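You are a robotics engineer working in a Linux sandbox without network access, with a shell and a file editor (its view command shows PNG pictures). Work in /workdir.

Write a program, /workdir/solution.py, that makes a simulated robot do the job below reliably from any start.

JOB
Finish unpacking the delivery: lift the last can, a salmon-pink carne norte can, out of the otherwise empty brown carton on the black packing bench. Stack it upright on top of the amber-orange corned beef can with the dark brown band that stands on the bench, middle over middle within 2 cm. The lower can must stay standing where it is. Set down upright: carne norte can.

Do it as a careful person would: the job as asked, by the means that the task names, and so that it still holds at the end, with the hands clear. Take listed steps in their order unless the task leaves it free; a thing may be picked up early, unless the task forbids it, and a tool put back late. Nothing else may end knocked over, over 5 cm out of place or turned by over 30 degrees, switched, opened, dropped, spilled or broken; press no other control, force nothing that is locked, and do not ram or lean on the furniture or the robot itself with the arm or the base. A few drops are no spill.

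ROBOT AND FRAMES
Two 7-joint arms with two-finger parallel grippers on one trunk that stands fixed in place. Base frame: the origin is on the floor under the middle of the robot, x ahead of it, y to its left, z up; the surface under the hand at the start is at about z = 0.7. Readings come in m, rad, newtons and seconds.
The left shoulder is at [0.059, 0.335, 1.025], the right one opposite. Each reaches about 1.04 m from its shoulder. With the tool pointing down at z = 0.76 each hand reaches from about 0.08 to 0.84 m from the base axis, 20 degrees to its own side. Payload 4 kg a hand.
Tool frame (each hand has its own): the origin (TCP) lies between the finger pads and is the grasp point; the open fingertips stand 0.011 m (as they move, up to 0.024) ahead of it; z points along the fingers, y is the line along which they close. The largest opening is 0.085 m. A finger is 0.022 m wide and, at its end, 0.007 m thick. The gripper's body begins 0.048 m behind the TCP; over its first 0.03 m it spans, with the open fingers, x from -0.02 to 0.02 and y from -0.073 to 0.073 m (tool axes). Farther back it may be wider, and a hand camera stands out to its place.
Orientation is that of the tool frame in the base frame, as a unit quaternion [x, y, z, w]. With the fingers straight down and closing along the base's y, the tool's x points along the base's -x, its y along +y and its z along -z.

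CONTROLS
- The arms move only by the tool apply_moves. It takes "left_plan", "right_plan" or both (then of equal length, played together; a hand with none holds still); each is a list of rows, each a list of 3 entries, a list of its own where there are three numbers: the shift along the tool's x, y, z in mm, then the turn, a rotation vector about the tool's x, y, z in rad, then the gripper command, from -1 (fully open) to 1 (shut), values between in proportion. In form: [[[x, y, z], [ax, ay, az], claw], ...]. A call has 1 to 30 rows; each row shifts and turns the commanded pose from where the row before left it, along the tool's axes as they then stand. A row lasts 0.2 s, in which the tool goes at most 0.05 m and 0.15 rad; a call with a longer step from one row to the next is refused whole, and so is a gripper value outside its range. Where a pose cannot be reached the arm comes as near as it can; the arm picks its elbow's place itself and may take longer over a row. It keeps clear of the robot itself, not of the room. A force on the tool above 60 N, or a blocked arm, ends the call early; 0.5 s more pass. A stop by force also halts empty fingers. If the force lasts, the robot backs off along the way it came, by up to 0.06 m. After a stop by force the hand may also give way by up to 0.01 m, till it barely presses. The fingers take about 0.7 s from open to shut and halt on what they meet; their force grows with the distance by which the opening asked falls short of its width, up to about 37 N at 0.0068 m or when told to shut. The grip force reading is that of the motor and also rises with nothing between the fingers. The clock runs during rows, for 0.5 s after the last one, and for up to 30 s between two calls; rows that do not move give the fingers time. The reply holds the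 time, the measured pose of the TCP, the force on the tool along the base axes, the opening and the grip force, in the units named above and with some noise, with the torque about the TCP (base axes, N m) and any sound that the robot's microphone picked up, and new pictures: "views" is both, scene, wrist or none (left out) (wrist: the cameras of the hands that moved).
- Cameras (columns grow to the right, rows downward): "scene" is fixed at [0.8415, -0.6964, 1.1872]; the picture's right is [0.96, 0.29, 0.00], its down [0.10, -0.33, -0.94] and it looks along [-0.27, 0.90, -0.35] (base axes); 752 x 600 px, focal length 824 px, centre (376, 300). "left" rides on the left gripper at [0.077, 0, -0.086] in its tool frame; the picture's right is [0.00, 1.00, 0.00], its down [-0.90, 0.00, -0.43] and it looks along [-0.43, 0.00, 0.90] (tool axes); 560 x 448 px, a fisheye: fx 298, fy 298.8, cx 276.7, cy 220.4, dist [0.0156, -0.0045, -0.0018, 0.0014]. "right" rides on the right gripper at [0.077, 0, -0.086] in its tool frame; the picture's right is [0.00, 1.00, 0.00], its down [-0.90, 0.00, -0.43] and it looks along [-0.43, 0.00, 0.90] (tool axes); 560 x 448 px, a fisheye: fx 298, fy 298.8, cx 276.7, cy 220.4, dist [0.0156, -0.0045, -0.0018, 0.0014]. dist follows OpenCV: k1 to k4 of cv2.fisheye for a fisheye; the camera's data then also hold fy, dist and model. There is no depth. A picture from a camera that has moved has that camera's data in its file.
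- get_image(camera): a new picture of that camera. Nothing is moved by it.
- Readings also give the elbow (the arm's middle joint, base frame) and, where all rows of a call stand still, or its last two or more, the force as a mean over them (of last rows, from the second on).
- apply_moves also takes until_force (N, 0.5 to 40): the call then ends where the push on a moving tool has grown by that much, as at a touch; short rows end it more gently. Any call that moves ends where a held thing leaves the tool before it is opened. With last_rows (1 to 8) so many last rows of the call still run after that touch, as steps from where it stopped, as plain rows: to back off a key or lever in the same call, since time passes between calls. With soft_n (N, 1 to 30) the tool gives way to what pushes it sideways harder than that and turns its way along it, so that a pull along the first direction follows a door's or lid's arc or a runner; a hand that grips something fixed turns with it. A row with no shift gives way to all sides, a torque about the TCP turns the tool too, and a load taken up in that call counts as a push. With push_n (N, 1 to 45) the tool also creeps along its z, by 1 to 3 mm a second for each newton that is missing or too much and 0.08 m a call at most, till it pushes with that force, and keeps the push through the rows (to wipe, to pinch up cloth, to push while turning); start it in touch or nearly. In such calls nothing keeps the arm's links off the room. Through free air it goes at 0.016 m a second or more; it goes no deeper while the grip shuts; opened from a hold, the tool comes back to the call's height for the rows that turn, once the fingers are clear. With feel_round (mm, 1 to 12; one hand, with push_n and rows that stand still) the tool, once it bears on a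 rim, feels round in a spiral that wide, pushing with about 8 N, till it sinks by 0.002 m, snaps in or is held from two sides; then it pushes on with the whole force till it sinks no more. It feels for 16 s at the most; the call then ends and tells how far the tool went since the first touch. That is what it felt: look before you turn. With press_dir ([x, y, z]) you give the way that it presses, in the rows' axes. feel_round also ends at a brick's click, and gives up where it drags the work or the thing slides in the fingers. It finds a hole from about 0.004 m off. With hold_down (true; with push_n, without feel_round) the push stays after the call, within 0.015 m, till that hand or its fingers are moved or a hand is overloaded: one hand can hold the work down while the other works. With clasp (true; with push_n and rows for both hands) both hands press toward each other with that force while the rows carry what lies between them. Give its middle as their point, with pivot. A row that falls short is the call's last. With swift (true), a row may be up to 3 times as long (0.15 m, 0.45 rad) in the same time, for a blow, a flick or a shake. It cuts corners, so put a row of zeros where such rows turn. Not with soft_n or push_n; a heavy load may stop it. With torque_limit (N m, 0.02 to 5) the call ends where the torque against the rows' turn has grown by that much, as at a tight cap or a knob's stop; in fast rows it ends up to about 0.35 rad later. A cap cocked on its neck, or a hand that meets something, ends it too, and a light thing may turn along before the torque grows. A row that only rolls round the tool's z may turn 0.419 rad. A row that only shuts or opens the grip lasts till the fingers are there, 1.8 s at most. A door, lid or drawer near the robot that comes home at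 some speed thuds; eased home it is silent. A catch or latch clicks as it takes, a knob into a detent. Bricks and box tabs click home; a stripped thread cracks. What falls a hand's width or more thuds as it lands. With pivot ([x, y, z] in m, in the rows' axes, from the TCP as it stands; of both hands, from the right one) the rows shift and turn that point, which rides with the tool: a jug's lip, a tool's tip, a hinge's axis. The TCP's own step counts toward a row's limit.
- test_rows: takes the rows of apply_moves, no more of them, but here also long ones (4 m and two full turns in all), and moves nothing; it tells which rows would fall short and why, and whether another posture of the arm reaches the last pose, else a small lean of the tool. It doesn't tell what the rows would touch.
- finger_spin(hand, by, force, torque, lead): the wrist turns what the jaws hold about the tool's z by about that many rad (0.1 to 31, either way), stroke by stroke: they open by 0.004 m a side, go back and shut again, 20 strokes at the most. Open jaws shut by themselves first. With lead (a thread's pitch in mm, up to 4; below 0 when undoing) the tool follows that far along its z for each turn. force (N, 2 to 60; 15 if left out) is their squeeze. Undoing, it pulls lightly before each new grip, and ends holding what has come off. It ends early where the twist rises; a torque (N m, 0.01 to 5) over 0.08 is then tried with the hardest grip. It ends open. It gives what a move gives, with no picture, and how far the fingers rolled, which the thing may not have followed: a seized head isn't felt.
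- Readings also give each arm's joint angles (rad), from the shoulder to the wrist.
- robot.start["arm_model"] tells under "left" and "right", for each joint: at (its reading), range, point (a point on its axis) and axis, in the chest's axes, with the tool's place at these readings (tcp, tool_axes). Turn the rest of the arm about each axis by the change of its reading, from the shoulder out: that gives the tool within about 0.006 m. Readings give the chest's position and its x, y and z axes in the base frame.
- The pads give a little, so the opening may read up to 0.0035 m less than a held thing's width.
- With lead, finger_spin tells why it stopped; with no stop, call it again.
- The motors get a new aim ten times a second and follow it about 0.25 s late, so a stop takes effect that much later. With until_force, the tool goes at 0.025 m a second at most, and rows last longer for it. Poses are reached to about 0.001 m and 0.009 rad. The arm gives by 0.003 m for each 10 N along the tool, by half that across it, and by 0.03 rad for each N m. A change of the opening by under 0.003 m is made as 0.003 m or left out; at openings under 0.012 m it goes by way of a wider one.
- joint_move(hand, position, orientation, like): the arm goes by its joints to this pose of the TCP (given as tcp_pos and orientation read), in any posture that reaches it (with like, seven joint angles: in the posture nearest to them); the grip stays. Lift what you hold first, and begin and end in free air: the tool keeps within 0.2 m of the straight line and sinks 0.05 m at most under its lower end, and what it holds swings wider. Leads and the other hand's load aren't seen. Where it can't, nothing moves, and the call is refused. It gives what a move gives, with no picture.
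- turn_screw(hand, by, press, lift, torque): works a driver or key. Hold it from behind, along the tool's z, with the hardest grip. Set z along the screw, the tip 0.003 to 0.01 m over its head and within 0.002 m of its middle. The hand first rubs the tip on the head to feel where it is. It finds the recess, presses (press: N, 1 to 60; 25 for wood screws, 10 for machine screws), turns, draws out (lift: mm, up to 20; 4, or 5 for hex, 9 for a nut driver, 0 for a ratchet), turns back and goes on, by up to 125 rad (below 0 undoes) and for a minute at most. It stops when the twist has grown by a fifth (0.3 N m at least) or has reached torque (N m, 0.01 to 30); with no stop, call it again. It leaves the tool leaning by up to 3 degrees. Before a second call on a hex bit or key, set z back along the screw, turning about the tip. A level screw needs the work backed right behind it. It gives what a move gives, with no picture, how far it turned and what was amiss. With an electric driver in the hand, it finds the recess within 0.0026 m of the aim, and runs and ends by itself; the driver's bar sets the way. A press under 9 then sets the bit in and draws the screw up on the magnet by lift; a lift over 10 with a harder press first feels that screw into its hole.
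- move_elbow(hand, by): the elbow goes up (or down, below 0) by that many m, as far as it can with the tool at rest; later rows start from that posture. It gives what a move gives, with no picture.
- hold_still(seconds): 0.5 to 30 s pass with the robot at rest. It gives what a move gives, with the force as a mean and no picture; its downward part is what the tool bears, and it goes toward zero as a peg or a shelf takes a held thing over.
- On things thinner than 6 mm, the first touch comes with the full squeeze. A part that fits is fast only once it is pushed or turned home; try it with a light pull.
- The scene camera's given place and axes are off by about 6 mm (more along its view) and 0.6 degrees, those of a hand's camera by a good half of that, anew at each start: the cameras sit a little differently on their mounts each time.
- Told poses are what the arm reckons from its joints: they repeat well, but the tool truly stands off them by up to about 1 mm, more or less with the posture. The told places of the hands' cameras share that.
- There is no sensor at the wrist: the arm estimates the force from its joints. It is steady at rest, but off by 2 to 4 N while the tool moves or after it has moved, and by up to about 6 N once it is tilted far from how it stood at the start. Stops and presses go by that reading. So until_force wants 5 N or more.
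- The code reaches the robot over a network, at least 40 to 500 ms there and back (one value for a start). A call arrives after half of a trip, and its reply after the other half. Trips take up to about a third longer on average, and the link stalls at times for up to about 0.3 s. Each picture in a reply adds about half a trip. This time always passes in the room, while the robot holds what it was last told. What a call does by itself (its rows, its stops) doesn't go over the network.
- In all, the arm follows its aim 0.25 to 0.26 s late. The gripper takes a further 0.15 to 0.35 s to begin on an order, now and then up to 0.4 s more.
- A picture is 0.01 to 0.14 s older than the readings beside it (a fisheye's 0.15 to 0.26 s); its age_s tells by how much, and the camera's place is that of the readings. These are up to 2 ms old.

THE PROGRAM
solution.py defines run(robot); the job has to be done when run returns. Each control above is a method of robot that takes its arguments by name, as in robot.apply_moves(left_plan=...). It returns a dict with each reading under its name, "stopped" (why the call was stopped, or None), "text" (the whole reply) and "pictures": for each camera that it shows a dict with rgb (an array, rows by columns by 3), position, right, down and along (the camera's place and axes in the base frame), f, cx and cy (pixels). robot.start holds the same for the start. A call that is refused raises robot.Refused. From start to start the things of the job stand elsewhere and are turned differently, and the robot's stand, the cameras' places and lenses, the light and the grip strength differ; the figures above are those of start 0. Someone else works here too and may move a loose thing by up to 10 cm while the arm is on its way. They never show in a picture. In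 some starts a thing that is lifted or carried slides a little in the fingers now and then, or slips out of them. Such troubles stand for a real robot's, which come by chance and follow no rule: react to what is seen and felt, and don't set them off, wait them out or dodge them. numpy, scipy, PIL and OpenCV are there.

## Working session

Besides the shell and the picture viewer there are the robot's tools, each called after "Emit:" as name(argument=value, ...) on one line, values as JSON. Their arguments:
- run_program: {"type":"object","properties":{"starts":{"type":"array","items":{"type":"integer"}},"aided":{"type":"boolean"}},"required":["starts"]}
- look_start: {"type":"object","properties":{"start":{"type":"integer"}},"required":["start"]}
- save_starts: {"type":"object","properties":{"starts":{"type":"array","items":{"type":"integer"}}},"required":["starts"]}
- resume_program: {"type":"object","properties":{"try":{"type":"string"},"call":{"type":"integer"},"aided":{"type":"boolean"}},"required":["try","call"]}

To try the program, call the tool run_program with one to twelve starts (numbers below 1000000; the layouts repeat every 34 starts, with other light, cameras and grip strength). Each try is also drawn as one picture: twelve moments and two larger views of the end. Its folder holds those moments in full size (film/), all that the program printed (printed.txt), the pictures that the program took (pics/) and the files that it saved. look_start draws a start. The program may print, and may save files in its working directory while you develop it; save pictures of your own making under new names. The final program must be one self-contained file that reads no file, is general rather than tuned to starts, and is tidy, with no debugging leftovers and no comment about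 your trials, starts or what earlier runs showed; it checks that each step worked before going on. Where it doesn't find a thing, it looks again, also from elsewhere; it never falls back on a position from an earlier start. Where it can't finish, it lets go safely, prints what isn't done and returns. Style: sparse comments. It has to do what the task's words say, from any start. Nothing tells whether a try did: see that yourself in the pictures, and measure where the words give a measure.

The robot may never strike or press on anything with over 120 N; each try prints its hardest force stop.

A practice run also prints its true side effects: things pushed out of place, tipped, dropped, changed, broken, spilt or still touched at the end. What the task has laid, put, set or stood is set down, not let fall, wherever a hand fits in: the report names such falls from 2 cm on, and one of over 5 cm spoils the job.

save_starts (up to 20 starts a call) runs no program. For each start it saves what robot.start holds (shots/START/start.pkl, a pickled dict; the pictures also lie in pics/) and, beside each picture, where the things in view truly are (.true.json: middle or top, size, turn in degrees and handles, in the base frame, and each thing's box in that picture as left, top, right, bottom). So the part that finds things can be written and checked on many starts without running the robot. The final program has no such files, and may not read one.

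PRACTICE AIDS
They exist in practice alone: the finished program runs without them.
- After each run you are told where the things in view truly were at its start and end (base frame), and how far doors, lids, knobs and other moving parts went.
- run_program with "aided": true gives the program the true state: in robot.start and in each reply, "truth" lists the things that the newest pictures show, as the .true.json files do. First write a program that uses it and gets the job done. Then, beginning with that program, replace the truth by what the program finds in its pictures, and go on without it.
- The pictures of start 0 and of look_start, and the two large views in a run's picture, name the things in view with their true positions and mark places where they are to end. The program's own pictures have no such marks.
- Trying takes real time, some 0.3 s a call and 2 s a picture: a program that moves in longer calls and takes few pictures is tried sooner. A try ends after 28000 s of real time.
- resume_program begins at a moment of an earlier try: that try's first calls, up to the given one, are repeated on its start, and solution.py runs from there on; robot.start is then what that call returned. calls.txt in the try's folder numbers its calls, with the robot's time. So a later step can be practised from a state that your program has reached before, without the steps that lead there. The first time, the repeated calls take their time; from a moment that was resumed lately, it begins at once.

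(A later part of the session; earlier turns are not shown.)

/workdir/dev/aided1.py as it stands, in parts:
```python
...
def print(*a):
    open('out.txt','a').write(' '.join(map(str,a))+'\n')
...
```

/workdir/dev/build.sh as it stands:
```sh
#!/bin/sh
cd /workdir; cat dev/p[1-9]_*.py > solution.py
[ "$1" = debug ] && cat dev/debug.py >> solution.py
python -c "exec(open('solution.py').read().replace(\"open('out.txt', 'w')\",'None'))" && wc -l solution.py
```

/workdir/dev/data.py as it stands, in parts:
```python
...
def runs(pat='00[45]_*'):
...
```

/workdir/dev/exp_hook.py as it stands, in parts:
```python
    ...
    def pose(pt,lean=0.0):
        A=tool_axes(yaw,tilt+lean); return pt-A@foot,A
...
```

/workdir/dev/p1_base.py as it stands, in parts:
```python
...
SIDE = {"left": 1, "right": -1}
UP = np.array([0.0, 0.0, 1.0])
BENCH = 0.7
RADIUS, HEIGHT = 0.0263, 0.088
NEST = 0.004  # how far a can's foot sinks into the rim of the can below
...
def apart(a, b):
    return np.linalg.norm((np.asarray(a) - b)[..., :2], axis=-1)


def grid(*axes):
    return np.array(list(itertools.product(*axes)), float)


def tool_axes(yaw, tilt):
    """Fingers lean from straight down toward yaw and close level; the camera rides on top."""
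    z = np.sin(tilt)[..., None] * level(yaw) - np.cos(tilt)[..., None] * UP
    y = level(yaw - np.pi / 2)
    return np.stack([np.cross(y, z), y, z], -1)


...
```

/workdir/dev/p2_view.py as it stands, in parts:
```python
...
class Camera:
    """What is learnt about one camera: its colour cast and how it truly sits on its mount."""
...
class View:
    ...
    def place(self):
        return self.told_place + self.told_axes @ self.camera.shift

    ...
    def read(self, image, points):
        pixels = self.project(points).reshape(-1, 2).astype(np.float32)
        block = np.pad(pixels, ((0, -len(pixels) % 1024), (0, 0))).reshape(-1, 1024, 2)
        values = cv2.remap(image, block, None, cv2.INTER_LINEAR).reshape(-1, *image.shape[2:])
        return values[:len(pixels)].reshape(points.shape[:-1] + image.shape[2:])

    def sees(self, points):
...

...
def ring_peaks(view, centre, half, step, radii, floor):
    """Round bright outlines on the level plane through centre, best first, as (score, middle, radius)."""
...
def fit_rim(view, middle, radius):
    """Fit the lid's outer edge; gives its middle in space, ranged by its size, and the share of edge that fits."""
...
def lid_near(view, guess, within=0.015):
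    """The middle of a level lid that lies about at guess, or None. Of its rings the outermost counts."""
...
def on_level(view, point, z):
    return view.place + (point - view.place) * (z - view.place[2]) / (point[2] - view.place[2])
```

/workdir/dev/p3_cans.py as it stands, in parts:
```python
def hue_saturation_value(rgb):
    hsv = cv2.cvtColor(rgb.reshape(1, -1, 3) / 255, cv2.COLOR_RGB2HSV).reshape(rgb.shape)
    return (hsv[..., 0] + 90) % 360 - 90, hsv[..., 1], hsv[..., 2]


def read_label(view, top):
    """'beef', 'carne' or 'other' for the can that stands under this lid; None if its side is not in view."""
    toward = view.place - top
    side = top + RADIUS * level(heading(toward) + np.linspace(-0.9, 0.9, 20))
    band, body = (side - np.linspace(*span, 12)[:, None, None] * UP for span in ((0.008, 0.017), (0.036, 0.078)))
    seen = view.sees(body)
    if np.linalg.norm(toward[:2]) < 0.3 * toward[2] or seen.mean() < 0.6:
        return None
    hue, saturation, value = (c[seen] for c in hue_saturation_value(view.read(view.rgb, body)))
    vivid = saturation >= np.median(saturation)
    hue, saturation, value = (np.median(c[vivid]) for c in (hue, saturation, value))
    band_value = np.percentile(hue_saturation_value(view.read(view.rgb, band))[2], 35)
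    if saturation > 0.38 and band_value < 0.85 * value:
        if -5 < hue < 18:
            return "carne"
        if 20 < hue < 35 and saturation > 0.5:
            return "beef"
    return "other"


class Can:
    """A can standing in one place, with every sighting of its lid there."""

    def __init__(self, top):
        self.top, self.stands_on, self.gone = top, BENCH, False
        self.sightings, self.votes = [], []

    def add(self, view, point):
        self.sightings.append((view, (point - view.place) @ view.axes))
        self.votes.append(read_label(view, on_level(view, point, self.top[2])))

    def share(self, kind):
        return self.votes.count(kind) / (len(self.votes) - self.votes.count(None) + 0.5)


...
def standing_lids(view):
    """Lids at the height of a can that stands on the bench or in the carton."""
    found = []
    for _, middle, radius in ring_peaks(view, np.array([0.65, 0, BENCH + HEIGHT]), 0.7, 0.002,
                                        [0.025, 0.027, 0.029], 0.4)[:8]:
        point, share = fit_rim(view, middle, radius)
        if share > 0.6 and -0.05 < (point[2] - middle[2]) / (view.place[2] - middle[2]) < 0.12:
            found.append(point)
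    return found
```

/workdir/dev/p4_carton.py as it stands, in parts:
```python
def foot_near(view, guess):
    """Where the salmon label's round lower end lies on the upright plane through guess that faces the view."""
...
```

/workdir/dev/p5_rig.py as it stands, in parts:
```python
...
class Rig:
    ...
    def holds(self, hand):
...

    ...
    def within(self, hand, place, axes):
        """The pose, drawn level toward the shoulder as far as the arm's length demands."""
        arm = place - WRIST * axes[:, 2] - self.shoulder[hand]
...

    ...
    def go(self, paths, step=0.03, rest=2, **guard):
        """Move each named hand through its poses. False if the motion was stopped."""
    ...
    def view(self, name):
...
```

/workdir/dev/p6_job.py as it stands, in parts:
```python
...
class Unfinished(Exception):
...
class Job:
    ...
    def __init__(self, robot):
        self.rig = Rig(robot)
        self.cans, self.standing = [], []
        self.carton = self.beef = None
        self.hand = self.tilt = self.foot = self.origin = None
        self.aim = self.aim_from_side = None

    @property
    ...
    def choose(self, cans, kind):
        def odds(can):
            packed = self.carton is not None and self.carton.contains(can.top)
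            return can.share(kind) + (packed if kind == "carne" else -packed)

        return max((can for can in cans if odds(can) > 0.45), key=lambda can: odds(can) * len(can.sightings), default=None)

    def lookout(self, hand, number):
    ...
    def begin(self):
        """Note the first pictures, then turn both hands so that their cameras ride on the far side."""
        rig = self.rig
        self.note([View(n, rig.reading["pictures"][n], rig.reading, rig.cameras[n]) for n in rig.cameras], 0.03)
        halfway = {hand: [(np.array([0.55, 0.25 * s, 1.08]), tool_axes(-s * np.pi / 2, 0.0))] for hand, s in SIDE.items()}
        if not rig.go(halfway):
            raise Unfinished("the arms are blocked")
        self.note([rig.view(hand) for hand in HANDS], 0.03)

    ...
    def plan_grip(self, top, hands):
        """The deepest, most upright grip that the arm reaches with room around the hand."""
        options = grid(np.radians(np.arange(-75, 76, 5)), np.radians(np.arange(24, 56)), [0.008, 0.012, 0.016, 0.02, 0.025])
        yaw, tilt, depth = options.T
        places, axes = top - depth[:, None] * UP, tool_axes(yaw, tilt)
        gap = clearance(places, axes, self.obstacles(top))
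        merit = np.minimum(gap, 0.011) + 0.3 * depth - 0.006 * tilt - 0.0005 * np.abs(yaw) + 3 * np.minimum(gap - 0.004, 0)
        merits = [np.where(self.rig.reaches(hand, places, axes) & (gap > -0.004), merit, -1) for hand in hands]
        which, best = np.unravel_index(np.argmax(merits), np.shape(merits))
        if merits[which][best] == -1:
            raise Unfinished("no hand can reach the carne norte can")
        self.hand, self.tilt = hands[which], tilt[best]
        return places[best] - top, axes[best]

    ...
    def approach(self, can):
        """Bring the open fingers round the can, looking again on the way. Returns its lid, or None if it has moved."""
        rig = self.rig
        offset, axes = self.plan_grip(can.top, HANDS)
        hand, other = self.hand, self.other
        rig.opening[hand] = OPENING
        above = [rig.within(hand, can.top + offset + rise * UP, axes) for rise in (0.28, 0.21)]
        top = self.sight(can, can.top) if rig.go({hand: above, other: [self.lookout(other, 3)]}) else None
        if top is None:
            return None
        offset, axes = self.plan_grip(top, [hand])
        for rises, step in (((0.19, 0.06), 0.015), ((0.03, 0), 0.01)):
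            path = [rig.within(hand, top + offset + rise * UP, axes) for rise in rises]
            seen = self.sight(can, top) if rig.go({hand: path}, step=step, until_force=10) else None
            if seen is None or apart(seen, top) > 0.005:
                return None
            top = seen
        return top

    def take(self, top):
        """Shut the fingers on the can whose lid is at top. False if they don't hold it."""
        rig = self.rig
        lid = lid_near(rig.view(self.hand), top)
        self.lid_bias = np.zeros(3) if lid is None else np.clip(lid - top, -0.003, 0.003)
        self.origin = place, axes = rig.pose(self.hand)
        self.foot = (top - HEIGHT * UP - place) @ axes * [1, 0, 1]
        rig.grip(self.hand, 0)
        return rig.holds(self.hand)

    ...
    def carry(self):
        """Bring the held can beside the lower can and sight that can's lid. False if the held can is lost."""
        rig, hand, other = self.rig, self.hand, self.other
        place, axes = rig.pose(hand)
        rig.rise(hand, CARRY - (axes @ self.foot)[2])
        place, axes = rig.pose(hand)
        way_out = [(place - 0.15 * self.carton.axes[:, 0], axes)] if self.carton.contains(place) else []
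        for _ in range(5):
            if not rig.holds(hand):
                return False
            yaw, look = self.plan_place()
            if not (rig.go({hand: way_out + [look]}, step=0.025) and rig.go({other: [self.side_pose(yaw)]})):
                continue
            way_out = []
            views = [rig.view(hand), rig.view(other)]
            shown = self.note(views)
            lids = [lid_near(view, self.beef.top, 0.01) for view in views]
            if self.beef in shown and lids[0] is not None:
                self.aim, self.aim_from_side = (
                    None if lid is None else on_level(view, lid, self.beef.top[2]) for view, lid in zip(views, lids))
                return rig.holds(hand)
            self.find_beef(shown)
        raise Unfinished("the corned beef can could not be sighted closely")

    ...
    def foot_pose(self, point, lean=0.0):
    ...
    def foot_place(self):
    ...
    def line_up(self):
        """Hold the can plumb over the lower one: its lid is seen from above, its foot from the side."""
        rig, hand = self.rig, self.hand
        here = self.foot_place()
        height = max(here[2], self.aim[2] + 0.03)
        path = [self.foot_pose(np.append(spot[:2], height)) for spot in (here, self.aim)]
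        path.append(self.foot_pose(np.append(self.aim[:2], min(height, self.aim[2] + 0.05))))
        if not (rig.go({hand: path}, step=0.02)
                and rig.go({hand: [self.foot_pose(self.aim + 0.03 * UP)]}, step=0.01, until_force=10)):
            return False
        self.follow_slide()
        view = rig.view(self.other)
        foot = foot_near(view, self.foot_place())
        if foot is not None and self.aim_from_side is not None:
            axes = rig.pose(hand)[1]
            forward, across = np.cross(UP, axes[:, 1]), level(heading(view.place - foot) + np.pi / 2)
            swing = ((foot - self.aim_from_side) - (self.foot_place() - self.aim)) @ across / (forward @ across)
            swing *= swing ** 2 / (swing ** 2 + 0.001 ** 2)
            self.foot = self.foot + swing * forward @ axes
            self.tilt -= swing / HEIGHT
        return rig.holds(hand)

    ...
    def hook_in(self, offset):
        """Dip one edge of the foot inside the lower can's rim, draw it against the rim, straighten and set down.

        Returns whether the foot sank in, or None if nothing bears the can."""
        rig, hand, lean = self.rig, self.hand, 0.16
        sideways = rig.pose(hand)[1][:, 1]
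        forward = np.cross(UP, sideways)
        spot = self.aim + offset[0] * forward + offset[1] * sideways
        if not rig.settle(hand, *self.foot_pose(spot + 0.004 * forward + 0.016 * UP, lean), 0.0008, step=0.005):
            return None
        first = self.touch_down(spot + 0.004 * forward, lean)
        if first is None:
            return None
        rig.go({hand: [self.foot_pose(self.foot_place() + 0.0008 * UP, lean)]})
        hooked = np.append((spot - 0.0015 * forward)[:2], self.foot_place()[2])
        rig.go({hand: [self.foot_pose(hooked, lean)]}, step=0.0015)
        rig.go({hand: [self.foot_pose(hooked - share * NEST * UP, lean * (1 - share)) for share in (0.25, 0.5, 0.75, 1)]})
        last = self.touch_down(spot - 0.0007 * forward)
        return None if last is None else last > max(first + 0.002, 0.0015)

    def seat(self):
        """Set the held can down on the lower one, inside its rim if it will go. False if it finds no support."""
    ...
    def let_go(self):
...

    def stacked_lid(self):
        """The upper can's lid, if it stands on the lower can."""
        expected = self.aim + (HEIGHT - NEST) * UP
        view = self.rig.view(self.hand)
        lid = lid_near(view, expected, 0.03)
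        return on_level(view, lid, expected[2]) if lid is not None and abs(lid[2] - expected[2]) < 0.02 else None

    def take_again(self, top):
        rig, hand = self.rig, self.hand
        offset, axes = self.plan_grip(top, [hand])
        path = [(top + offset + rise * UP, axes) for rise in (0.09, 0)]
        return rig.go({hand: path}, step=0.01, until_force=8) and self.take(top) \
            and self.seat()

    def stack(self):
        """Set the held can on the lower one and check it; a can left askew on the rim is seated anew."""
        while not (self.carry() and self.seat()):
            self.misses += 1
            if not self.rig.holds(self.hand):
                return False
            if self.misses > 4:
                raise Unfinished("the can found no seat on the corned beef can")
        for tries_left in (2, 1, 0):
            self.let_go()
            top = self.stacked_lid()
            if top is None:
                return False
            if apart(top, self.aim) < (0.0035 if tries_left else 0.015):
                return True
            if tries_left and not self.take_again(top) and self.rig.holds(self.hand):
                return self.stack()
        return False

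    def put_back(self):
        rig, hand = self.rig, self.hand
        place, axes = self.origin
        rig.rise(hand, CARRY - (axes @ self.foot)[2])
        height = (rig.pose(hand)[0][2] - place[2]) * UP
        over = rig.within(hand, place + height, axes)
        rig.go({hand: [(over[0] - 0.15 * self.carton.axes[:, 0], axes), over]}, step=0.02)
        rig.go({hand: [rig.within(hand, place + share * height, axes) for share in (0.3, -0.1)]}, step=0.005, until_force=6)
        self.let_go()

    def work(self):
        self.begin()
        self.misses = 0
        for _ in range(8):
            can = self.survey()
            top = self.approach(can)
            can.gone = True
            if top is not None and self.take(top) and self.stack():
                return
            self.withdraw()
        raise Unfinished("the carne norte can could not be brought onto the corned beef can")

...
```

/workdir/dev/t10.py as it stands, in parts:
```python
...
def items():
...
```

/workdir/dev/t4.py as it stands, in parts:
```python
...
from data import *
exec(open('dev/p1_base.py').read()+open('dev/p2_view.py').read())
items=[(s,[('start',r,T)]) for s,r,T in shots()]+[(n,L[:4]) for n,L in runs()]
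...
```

```bash
cd /workdir; cat dev/t11.py; echo ----; cat dev/t10.py; echo ----; cat dev/data.py; echo ----; cat dev/exp_hook.py; ls runs | tail -50 | tr '\n' ' '
```

```text
import sys; sys.path.insert(0,'dev')
from data import *
exec(''.join(open('dev/'+f).read() for f in ['p1_base.py','p2_view.py','p3_cans.py']))
np.set_printoptions(suppress=True,precision=2,linewidth=200)
O=pickle.load(open('dev/labels.pkl','rb')); S={}
for o in O:
    im,seen=o[5],o[6]
    if o[7]<0.3 or seen[12:39].mean()<0.6 or (o[3]=='carne' and o[2]=='scene'): continue
    h,s,v=(c[12:39][seen[12:39]] for c in hue_saturation_value(im))
    band=hue_saturation_value(im)[2][2:11]
    S.setdefault('mack' if o[3]=='none' else o[3],[]).append((((h>19)&(h<42)&(s>0.42)).mean(),((h>-10)&(h<19)&(s>0.33)).mean(),np.percentile(band,20)/np.percentile(v,75)))
for k,v in S.items(): print(k,len(v)); print(np.percentile(v,[0,2,10,50,90,98,100],axis=0).T)
----
import sys; sys.path.insert(0,'dev')
from data import *
exec(''.join(open('dev/'+f).read() for f in ['p1_base.py','p2_view.py','p3_cans.py']))
N={'corned beef can':'beef','carne norte can':'carne','tomato sardine can':'sard','mackerel can':'mack'}
def items():
    for s,d,T in shots(): yield 's%d'%s,[('start',d,T)]
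    yield from runs('0[01][0457]_*')
out=[]
for n,L in items():
    cams={k:Camera() for k in ['left','right','scene']}; last={}
    for tag,r,T in L:
        last={**last,**r}
        if not any(tag.startswith(k) for k in ['start','top','survey','watch','carry']): continue
        for c,p in r.get('pictures',{}).items():
            if c=='scene' and tag in('watch','carry'): continue
            v=View(c,p,last,cams[c])
            for q in standing_lids(v):
                t=on_level(v,q,0.79); m=[k for k in N if k in T and apart(t,T[k]['centre'])<0.035]
                toward=v.place-t; side=t+RADIUS*level(heading(toward)+np.linspace(-0.9,0.9,20))
                P=side-np.linspace(0.002,0.086,43)[:,None,None]*UP
                out.append((n,tag,c,N[m[0]] if m else 'none',read_label(v,t),v.read(v.rgb,P),v.sees(P),np.linalg.norm(toward[:2])/toward[2],t))
pickle.dump(out,open('dev/labels.pkl','wb'))
from collections import Counter
print(sorted(Counter((o[3],str(o[4])) for o in out).items()))
print([(o[0],o[1],o[2],o[8][:2].round(2).tolist(),o[4]) for o in out if o[3]=='none'])
bad=[o for o in out if o[3] in('beef','carne') and o[4] not in(o[3],None) or o[3] not in ('beef','carne') and o[4] in('beef','carne')]
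tiles=[]
for o in bad[:84]:
    im=cv2.resize((255*(np.clip(o[5],0,255)/255)**0.7).astype(np.uint8),(100,172)); cv2.putText(im,o[3][:2]+o[2][0]+'%.1f'%o[7],(2,12),0,0.45,(0,255,0)); tiles.append(im)
while len(tiles)%14: tiles.append(tiles[0]*0)
cv2.imwrite('dev/m0.png',np.vstack([np.hstack(tiles[i:i+14]) for i in range(0,len(tiles),14)])[...,::-1])
----
import pickle,json,glob,numpy as np
def shots():
    for s in range(34):
        d=pickle.load(open(f'/workdir/shots/{s}/start.pkl','rb')); T={}
        for c in ['scene','left','right']:
            for t in json.load(open(f'/workdir/shots/{s}/pics/000_{c}.true.json'))['things']: T.setdefault(t['name'],t)
        yield s,d,T
def runs(pat='00[45]_*'):
    for f in sorted(glob.glob(f'/workdir/runs/{pat}/log.pkl')):
        L=pickle.load(open(f,'rb')); T={}; out=[]
        for tag,r in L:
            T=dict(T)
            for t in r.get('truth',[]): T[t['name']]=t
            out.append((tag,r,T))
        yield f.split('/')[-2],out
----

import pickle
_out=open('out.txt','w')
np.set_printoptions(suppress=True, precision=1, linewidth=200)
def P(*a): print(*a,file=_out,flush=True)
def run(robot):
    robot.start.setdefault('arm_model',{h:{'point':[0,[0.059,0.3353*SIDE[h],0]]} for h in HANDS})
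    rig=Rig(robot); hand='left' if rig.reading['left_grip_width']<0.06 else 'right'; rig.opening[hand]=0
    other=HANDS[hand=='left']
    def truth():
        T={t['name']:t for t in robot.get_image(camera=other)['truth']}
        return T['carne norte can'],T['corned beef can']
    c,b=truth(); p,R=rig.pose(hand); yaw=heading(R[:,1])+np.pi/2; tilt=np.arccos(-R[2,2]); f=level(yaw); y=R[:,1]
    foot=(np.array(c['centre'])-0.044*UP-p)@R*[1,0,1]
    def pose(pt,lean=0.0):
        A=tool_axes(yaw,tilt+lean); return pt-A@foot,A
    def fp():
        p,R=rig.pose(hand); return p+R@foot
    for lean,over in [(0.16,0.0015),(-0.16,0.0015),(-0.16,0.003)]:
      for ex,ey in [(0,0),(1.5,0),(-1.2,0),(0,1.5),(1,-1.5),(0,2.5)]:
        c,b=truth(); aim=np.array(b['centre'])+0.044*UP+(ex*f+ey*y)/1000; s=np.sign(lean)
        high=f*s; r=0.024; sink=r*np.sin(abs(lean))
        rig.settle(hand,*pose(aim+0.004*high+0.012*UP,lean),0.0006,step=0.005)
        rig.go({hand:[pose(aim+0.004*high-0.01*UP,lean)]},step=0.002,until_force=5)
        z1=fp()[2]-aim[2]; cmd=fp()
        rig.go({hand:[(rig.pose(hand)[0]+0.0008*UP,rig.pose(hand)[1])]},step=0.002)
        z2=fp()[2]-aim[2]
        rig.go({hand:[pose(aim-over*high+z2*UP,lean)]},step=0.0015); c2,b2=truth(); z2b=fp()[2]-aim[2]
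        rig.go({hand:[pose(aim-over*high+(z2-sink*k/4)*UP,lean*(1-k/4)) for k in (1,2,3,4)]},step=0.0015)
        z3=fp()[2]-aim[2]; F3=rig.reading[hand+'_force']; c3,b3=truth()
        rig.go({hand:[pose(aim-0.5*over*high-0.012*UP)]},step=0.002,until_force=5)
        z4=fp()[2]-aim[2]; c4,b4=truth()
        rig.go({hand:[pose(fp()+0.015*UP)]},step=0.004)
        P(lean,ex,ey,'z',np.array([z1,z2,z2b,z3,z4])*1000,F3,'beef tilt',b2['tilt'],b3['tilt'],b4['tilt'],'rel',(np.array(c4['centre'])-b4['centre'])*1000,c4['tilt'],'beef',b4['centre'])
003_start14 004_start0 004_start1 005_start10 005_start16 005_start2 005_start25 005_start27 005_start28 005_start35 005_start5 005_start6 005_start7 006_start2 007_start0 007_start1 007_start10 007_start25 008_start0 009_start0 010_start10 010_start11 010_start12 010_start13 010_start3 010_start4 010_start8 010_start9 
```

```bash
cd /workdir; python - <<'E'
s=open('dev/p3_cans.py').read()
a=s.index('    band, body = (side'); b=s.index('class Can:')
s=s[:a]+'''    band, body = (side - np.arange(*span, 0.002)[:, None, None] * UP for span in ((0.006, 0.023), (0.026, 0.079)))
    seen = view.sees(body)
    if np.linalg.norm(toward[:2]) < 0.3 * toward[2] or seen.mean() < 0.6:
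        return None
    hue, saturation, value = (c[seen] for c in hue_saturation_value(view.read(view.rgb, body)))
    amber = np.mean((hue > 19) & (hue < 42) & (saturation > 0.42))
    salmon = np.mean((hue > -10) & (hue < 19) & (saturation > 0.33))
    dark_band = np.percentile(view.read(view.rgb, band).max(-1), 20) < 0.7 * np.percentile(value, 75)
    if amber > max(0.3, salmon) and dark_band:
        return "beef"
    return "carne" if salmon > 0.4 else "other"


'''+s[b:]
s=s.replace('''def hue_saturation_value(rgb):
    hsv''','''def hue_saturation_value(rgb):
    hsv''').replace("hsv[..., 1], hsv[..., 2]","hsv[..., 1], 255 * hsv[..., 2]")
open('dev/p3_cans.py','w').write(s)
E
head -25 dev/p3_cans.py; timeout 550 python dev/t10.py
```

```text
def hue_saturation_value(rgb):
    hsv = cv2.cvtColor(rgb.reshape(1, -1, 3) / 255, cv2.COLOR_RGB2HSV).reshape(rgb.shape)
    return (hsv[..., 0] + 90) % 360 - 90, hsv[..., 1], 255 * hsv[..., 2]


def read_label(view, top):
    """'beef', 'carne' or 'other' for the can that stands under this lid; None if its side is not in view."""
    toward = view.place - top
    side = top + RADIUS * level(heading(toward) + np.linspace(-0.9, 0.9, 20))
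    band, body = (side - np.arange(*span, 0.002)[:, None, None] * UP for span in ((0.006, 0.023), (0.026, 0.079)))
    seen = view.sees(body)
    if np.linalg.norm(toward[:2]) < 0.3 * toward[2] or seen.mean() < 0.6:
        return None
    hue, saturation, value = (c[seen] for c in hue_saturation_value(view.read(view.rgb, body)))
    amber = np.mean((hue > 19) & (hue < 42) & (saturation > 0.42))
    salmon = np.mean((hue > -10) & (hue < 19) & (saturation > 0.33))
    dark_band = np.percentile(view.read(view.rgb, band).max(-1), 20) < 0.7 * np.percentile(value, 75)
    if amber > max(0.3, salmon) and dark_band:
        return "beef"
    return "carne" if salmon > 0.4 else "other"


class Can:
    """A can standing in one place, with every sighting of its lid there."""

[(('beef', 'None'), 48), (('beef', 'beef'), 229), (('beef', 'other'), 4), (('carne', 'None'), 28), (('carne', 'carne'), 70), (('carne', 'other'), 62), (('mack', 'None'), 3), (('mack', 'other'), 65), (('none', 'beef'), 1), (('none', 'other'), 78), (('sard', 'None'), 68), (('sard', 'other'), 120)]
[('s2', 'start', 'left', [0.51, 0.49], 'other'), ('s6', 'start', 'scene', [0.51, 0.41], 'other'), ('s6', 'start', 'left', [0.51, 0.44], 'other'), ('s7', 'start', 'scene', [0.51, 0.49], 'other'), ('s7', 'start', 'left', [0.51, 0.48], 'other'), ('s8', 'start', 'scene', [0.51, 0.49], 'other'), ('s8', 'start', 'left', [0.51, 0.49], 'other'), ('s9', 'start', 'left', [0.51, 0.54], 'other'), ('s11', 'start', 'scene', [0.52, 0.46], 'other'), ('s11', 'start', 'left', [0.51, 0.49], 'other'), ('s12', 'start', 'scene', [0.52, 0.47], 'other'), ('s12', 'start', 'left', [0.52, 0.49], 'other'), ('s13', 'start', 'scene', [0.5, 0.52], 'other'), ('s13', 'start', 'left', [0.51, 0.48], 'other'), ('s14', 'start', 'left', [0.51, 0.49], 'other'),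 ('s15', 'start', 'scene', [0.52, 0.51], 'other'), ('s15', 'start', 'left', [0.51, 0.54], 'other'), ('s16', 'start', 'left', [0.51, 0.48], 'other'), ('s17', 'start', 'left', [0.51, 0.54], 'other'), ('s20', 'start', 'scene', [0.89, -0.0], 'other'), ('s20', 'start', 'left', [0.51, 0.48], 'other'), ('s21', 'start', 'scene', [0.52, 0.47], 'other'), ('s21', 'start', 'left', [0.51, 0.5], 'other'), ('s22', 'start', 'scene', [0.53, 0.52], 'other'), ('s22', 'start', 'left', [0.52, 0.54], 'other'), ('s25', 'start', 'scene', [0.53, 0.49], 'other'), ('s25', 'start', 'left', [0.51, 0.48], 'other'), ('s30', 'start', 'scene', [0.52, 0.48], 'other'), ('s30', 'start', 'left', [0.51, 0.49], 'other'), ('s31', 'start', 'scene', [0.52, 0.42], 'other'), ('s32', 'start', 'left', [0.52, 0.49], 'other'), ('s33', 'start', 'scene', [0.51, 0.49], 'other'), ('s33', 'start', 'left', [0.51, 0.48], 'other'), ('005_start16', 'start', 'left', [0.51, 0.48], 'other'), ('005_start2', 'start', 'left', [0.51, 0.49], 'other'), ('005_start2', 'carry', 'right', [0.52, 0.49], 'other'), ('005_start25', 'start', 'scene', [0.53, 0.49], 'other'), ('005_start25', 'start', 'left', [0.51, 0.48], 'other'), ('005_start27', 'survey', 'left', [0.52, 0.54], 'other'), ('005_start35', 'start', 'scene', [0.56, 0.56], 'other'), ('005_start35', 'start', 'left', [0.56, 0.54], 'other'), ('005_start35', 'survey', 'scene', [0.56, 0.56], 'other'), ('005_start35', 'survey', 'left', [0.57, 0.54], 'other'), ('005_start35', 'survey', 'scene', [0.56, 0.56], 'other'), ('005_start35', 'carry', 'left', [0.57, 0.54], 'other'), ('005_start5', 'survey', 'scene', [0.5, 0.54], 'other'), ('005_start5', 'survey', 'scene', [0.5, 0.54], 'other'), ('005_start6', 'start', 'scene', [0.51, 0.41], 'other'), ('005_start6', 'start', 'left', [0.51, 0.44], 'other'),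 ('005_start6', 'survey', 'scene', [0.51, 0.41], 'other'), ('005_start7', 'start', 'scene', [0.51, 0.49], 'other'), ('005_start7', 'start', 'left', [0.51, 0.48], 'other'), ('007_start10', 'top3', 'right', [0.97, -0.41], 'other'), ('007_start10', 'carry21', 'left', [0.56, -0.27], 'other'), ('007_start25', 'start', 'scene', [0.53, 0.49], 'other'), ('007_start25', 'start', 'left', [0.51, 0.48], 'other'), ('007_start25', 'top2', 'left', [0.52, 0.49], 'other'), ('007_start25', 'survey9', 'left', [0.51, 0.49], 'other'), ('007_start25', 'survey11', 'scene', [0.53, 0.49], 'other'), ('007_start25', 'survey14', 'right', [1.12, 0.03], 'beef'), ('010_start10', 'top3', 'right', [0.97, -0.41], 'other'), ('010_start11', 'start', 'scene', [0.52, 0.46], 'other'), ('010_start11', 'start', 'left', [0.51, 0.49], 'other'), ('010_start11', 'top2', 'left', [0.51, 0.48], 'other'), ('010_start11', 'survey7', 'scene', [0.52, 0.46], 'other'), ('010_start12', 'start', 'scene', [0.52, 0.47], 'other'), ('010_start12', 'start', 'left', [0.52, 0.49], 'other'), ('010_start12', 'top2', 'left', [0.51, 0.49], 'other'), ('010_start12', 'survey7', 'scene', [0.52, 0.47], 'other'), ('010_start13', 'start', 'scene', [0.5, 0.52], 'other'), ('010_start13', 'start', 'left', [0.51, 0.48], 'other'), ('010_start13', 'top2', 'left', [0.52, 0.49], 'other'), ('010_start13', 'survey7', 'scene', [0.5, 0.52], 'other'), ('010_start8', 'start', 'scene', [0.51, 0.49], 'other'), ('010_start8', 'start', 'left', [0.51, 0.49], 'other'), ('010_start8', 'top2', 'left', [0.51, 0.49], 'other'), ('010_start9', 'start', 'left', [0.51, 0.54], 'other'), ('010_start9', 'top2', 'left', [0.51, 0.53], 'other'), ('010_start9', 'survey7', 'scene', [0.52, 0.55], 'other')]
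```

```bash
cd /workdir; cat > dev/t12.py <<'E'
import sys; sys.path.insert(0,'dev')
from data import *
exec(''.join(open('dev/'+f).read() for f in ['p1_base.py','p2_view.py','p3_cans.py']))
np.set_printoptions(suppress=True,precision=1,linewidth=200)
for n,L in runs(sys.argv[1]):
    cams={k:Camera() for k in ['left','right','scene']}; last={}; ref={}
    for tag,r,T in L:
        last={**last,**r}
        for c,p in r.get('pictures',{}).items():
            if tag=='start': View(c,p,last,cams[c])
            if not (tag.startswith('carry') or tag.startswith('line_up')): continue
            v=View(c,p,last,cams[c]); top=np.array(T['corned beef can']['centre'])+0.044*UP
            q=lid_near(v,top,0.012)
            e=None if q is None else (on_level(v,q,top[2])-top)*1000
            if tag.startswith('carry'): ref[c]=e
            else: print(n,tag,c,None if e is None else (e-ref[c])[:2], None if q is None else round((q-top)[2]*1000,1))
E
python dev/t12.py '0[01][07]_*'; cat dev/show.py
```

```text
007_start0 line_up26 right [-0.  -1.2] 2.2
007_start1 line_up42 right [-0.7 -1.2] 15.8
007_start10 line_up27 left [-0.   0.7] 5.9
007_start10 line_up114 left [-0.   0.6] 8.4
007_start10 line_up200 left [-0.2  0.8] 8.3
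007_start25 line_up34 left [-0.1 -0.3] 10.0
010_start10 line_up24 left [-0.   0.3] 9.4
010_start10 line_up35 left [0.1 0.1] 11.0
010_start10 line_up46 left [0.2 0.3] 9.5
010_start10 line_up56 left [0.1 0.3] 8.8
010_start11 line_up24 left [0.  0.5] 8.4
010_start12 line_up24 left [-0.3  0.8] 7.4
010_start13 line_up24 left [-0.1  0.3] 10.5
010_start3 line_up24 left [-0.3  0.7] 13.8
010_start4 line_up24 left [-0.2  0.3] 11.3
010_start8 line_up24 right [ 0.2 -0.8] 8.5
010_start9 line_up24 right [-0.2  0.1] -1.2
import pickle,sys,cv2,numpy as np
# show.py out run:tag:cam[:x0,y0,w] ...
ims=[];C={}
for a in sys.argv[2:]:
    f=a.split(':'); L=C.setdefault(f[0],pickle.load(open(f'runs/{f[0]}/log.pkl','rb')))
    r=[r for t,r in L if t==f[1] and f[2] in r['pictures']][-1]; im=r['pictures'][f[2]]['rgb']
    if len(f)>3:
        x,y,w=map(int,f[3].split(',')); im=im[y:y+w*4//5,x:x+w]
    im=cv2.resize(im,(560,448),interpolation=cv2.INTER_CUBIC); cv2.putText(im,' '.join(f[:3]),(5,18),0,0.55,(255,255,0),1); ims.append(im)
while len(ims)%3: ims.append(ims[0]*0)
cv2.imwrite(sys.argv[1],np.vstack([np.hstack(ims[i:i+3]) for i in range(0,len(ims),3)])[...,::-1])
```

```bash
cd /workdir; cp dev/p6_job.py dev/old_p6.txt; python - <<'E'
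s=open('dev/p3_cans.py').read()
s=s.replace('''    """Lids at the height of a can that stands on the bench or in the carton."""
    found = []
    for _, middle, radius in ring_peaks(view, np.array([0.65, 0, BENCH + HEIGHT]), 0.7, 0.002,
                                        [0.025, 0.027, 0.029], 0.4)[:8]:
''','''    """Lids within reach, at the height of a can that stands on the bench or in the carton."""
    found = []
    peaks = ring_peaks(view, np.array([0.65, 0, BENCH + HEIGHT]), 0.7, 0.002, [0.025, 0.027, 0.029], 0.4)
    for _, middle, radius in [peak for peak in peaks if apart(peak[1], 0) < 1.04][:8]:
''')
open('dev/p3_cans.py','w').write(s)

s=open('dev/p6_job.py').read()
def rep(a,b):
    global s
    assert s.count(a)==1,a
    s=s.replace(a,b)
rep('''        self.hand = self.tilt = self.foot = self.origin = None
        self.aim = self.aim_from_side = None
''','''        self.hand = self.origin = None
        self.tilt = None  # the hand's lean at which the held can hangs plumb
        self.foot = self.lid_bias = None  # the held can's foot in the tool frame; the camera's error on its lid
        self.aim = self.aim_from_side = None  # the lower can's lid, as each hand's camera sees it
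        self.wary = True
''')
rep('''        return max((can for can in cans if odds(can) > 0.45), key=lambda can: odds(can) * len(can.sightings), default=None)
''','''        likely = [can for can in cans if odds(can) > 0.45]
        return max(likely, key=lambda can: odds(can) * len(can.sightings), default=None)
''')
rep('''        halfway = {hand: [(np.array([0.55, 0.25 * s, 1.08]), tool_axes(-s * np.pi / 2, 0.0))] for hand, s in SIDE.items()}
''','''        halfway = {h: [(np.array([0.55, 0.25 * s, 1.08]), tool_axes(-s * np.pi / 2, 0.0))] for h, s in SIDE.items()}
''')
rep('''        options = grid(np.radians(np.arange(-75, 76, 5)), np.radians(np.arange(24, 56)), [0.008, 0.012, 0.016, 0.02, 0.025])
        yaw, tilt, depth = options.T
''','''        depths = [0.008, 0.012, 0.016, 0.02, 0.025]
        yaw, tilt, depth = grid(np.radians(np.arange(-75, 76, 5)), np.radians(np.arange(24, 56)), depths).T
''')
rep('''        merit = np.minimum(gap, 0.011) + 0.3 * depth - 0.006 * tilt - 0.0005 * np.abs(yaw) + 3 * np.minimum(gap - 0.004, 0)
''','''        room = np.minimum(gap, 0.011) + 3 * np.minimum(gap - 0.004, 0)
        merit = room + 0.3 * depth - 0.006 * tilt - 0.0005 * np.abs(yaw)
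''')
rep('''            top = seen
        return top
''','''            top = seen
        self.origin = rig.pose(hand)
        return top
''')
rep("        self.origin = place, axes = rig.pose(self.hand)\n","        place, axes = rig.pose(self.hand)\n")
rep('''            if self.beef in shown and lids[0] is not None:
                self.aim, self.aim_from_side = (
                    None if lid is None else on_level(view, lid, self.beef.top[2]) for view, lid in zip(views, lids))
                return rig.holds(hand)
''','''            if self.beef in shown and lids[0] is not None:
                self.wary = self.aim is None or apart(lids[0], self.aim) > 0.003
                self.aim, self.aim_from_side = lids
                return rig.holds(hand)
''')
rep('''lids = [lid_near(view, self.beef.top, 0.01) for view in views]''','''lids = [level_lid(view, self.beef.top, 0.01) for view in views]''')
rep('''        view = rig.view(self.other)
        foot = foot_near(view, self.foot_place())
        if foot is not None and self.aim_from_side is not None:
            axes''','''        if self.aim_from_side is None:
            return rig.holds(hand)
        view = rig.view(self.other)
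        lower = level_lid(view, self.aim_from_side, 0.012)
        if self.wary and (lower is None or apart(lower, self.aim_from_side) > 0.004):
            return False
        foot = foot_near(view, self.foot_place())
        if foot is not None:
            axes''')
a=s.index('    def stacked_lid'); b=s.index('    def put_back')
s=s[:a]+'''    def stacked_lid(self):
        """The upper can's lid, if it stands on the lower can."""
        expected = self.aim + (HEIGHT - NEST) * UP
        for hand in (self.hand, self.other):
            view = self.rig.view(hand)
            lid = lid_near(view, expected, 0.03)
            if lid is not None and abs(lid[2] - expected[2]) < 0.02:
                return on_level(view, lid, expected[2])
        return None

    def take_again(self, top):
        offset, axes = self.plan_grip(top, [self.hand])
        path = [(top + offset + rise * UP, axes) for rise in (0.09, 0)]
        return self.rig.go({self.hand: path}, step=0.01, until_force=8) and self.take(top)

    def stack(self):
        """Set the held can on the lower one and check it; one left askew is seated anew. False if it is lost."""
        for tries_left in range(5, -1, -1):
            if not self.carry():
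                return False
            if self.seat():
                self.let_go()
                top = self.stacked_lid()
                if top is None:
                    return False
                if apart(top, self.aim) < (0.0035 if tries_left > 2 else 0.015):
                    return True
                if not self.take_again(top):
                    return False
        raise Unfinished("it found no seat on the corned beef can")

'''+s[b:]
rep('''        rig.go({hand: [rig.within(hand, place + share * height, axes) for share in (0.3, -0.1)]}, step=0.005, until_force=6)
''','''        down = [rig.within(hand, place + share * height, axes) for share in (0.3, -0.1)]
        rig.go({hand: down}, step=0.005, until_force=6)
''')
rep("        self.misses = 0\n","")
open('dev/p6_job.py','w').write(s)

s=open('dev/p2_view.py').read()
s+='''

def level_lid(view, guess, within):
    """As lid_near, for a lid that is known to lie at the height of guess."""
    lid = lid_near(view, guess, within)
    return None if lid is None else on_level(view, lid, guess[2])
''' if s.endswith('view.place[2])\n') else 1/0
open('dev/p2_view.py','w').write(s)
E
tail -12 dev/p2_view.py; head -3 dev/p3_cans.py | cat -A | cut -c1-60;  dev/build.sh debug; awk 'length>120{print FILENAME": "FNR": "length}' dev/p*.py
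```

```text
    fits = []
    for radius in RADIUS + np.arange(-spread, spread + 0.001, 0.001):
        peaks = [p for p in ring_peaks(view, guess, within + 0.04, 0.001, [radius], 0.25) if apart(p[1], guess) < within]
        fits += [fit_rim(view, *peak[1:]) for peak in peaks[:1]]
    enough = max([0.5] + [share - 0.2 for _, share in fits])
    return min((p for p, share in fits if share > enough), key=lambda p: np.linalg.norm(p - view.place), default=None)


def on_level(view, point, z):
    return view.place + (point - view.place) * (z - view.place[2]) / (point[2] - view.place[2])


def hue_saturation_value(rgb):$
    hsv = cv2.cvtColor(rgb.reshape(1, -1, 3) / 255, cv2.COLO
    return (hsv[..., 0] + 90) % 360 - 90, hsv[..., 1], 255 *
910 solution.py
dev/p2_view.py: 131: 121
dev/p6_job.py: 290: 122Traceback (most recent call last):
  File "<stdin>", line 118, in <module>
ZeroDivisionError: division by zero
```

```bash
cd /workdir; python - <<'E'
s=open('dev/p2_view.py').read().rstrip('\n')
s=s.replace('''        peaks = [p for p in ring_peaks(view, guess, within + 0.04, 0.001, [radius], 0.25) if apart(p[1], guess) < within]
        fits += [fit_rim(view, *peak[1:]) for peak in peaks[:1]]
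''','''        peaks = ring_peaks(view, guess, within + 0.04, 0.001, [radius], 0.25)
        near = [middle for _, middle, _ in peaks if apart(middle, guess) < within]
        fits += [fit_rim(view, middle, radius) for middle in near[:1]]
''')
s+='''


def level_lid(view, guess, within):
    """As lid_near, for a lid that is known to lie at the height of guess."""
    lid = lid_near(view, guess, within)
    return None if lid is None else on_level(view, lid, guess[2])


'''
open('dev/p2_view.py','w').write(s)
s=open('dev/p6_job.py').read()
a='''        rig.go({hand: [self.foot_pose(hooked - share * NEST * UP, lean * (1 - share)) for share in (0.25, 0.5, 0.75, 1)]})
'''
assert a in s
s=s.replace(a,'''        rig.go({hand: [self.foot_pose(hooked - k * NEST * UP, lean * (1 - k)) for k in (0.25, 0.5, 0.75, 1)]})
''')
open('dev/p6_job.py','w').write(s)
E
dev/build.sh debug; awk 'length>120{print FILENAME": "FNR": "length}' dev/p*.py; python -m pyflakes solution.py 2>&1 | head
```

```text
917 solution.py
python3.13: No module named pyflakes
```

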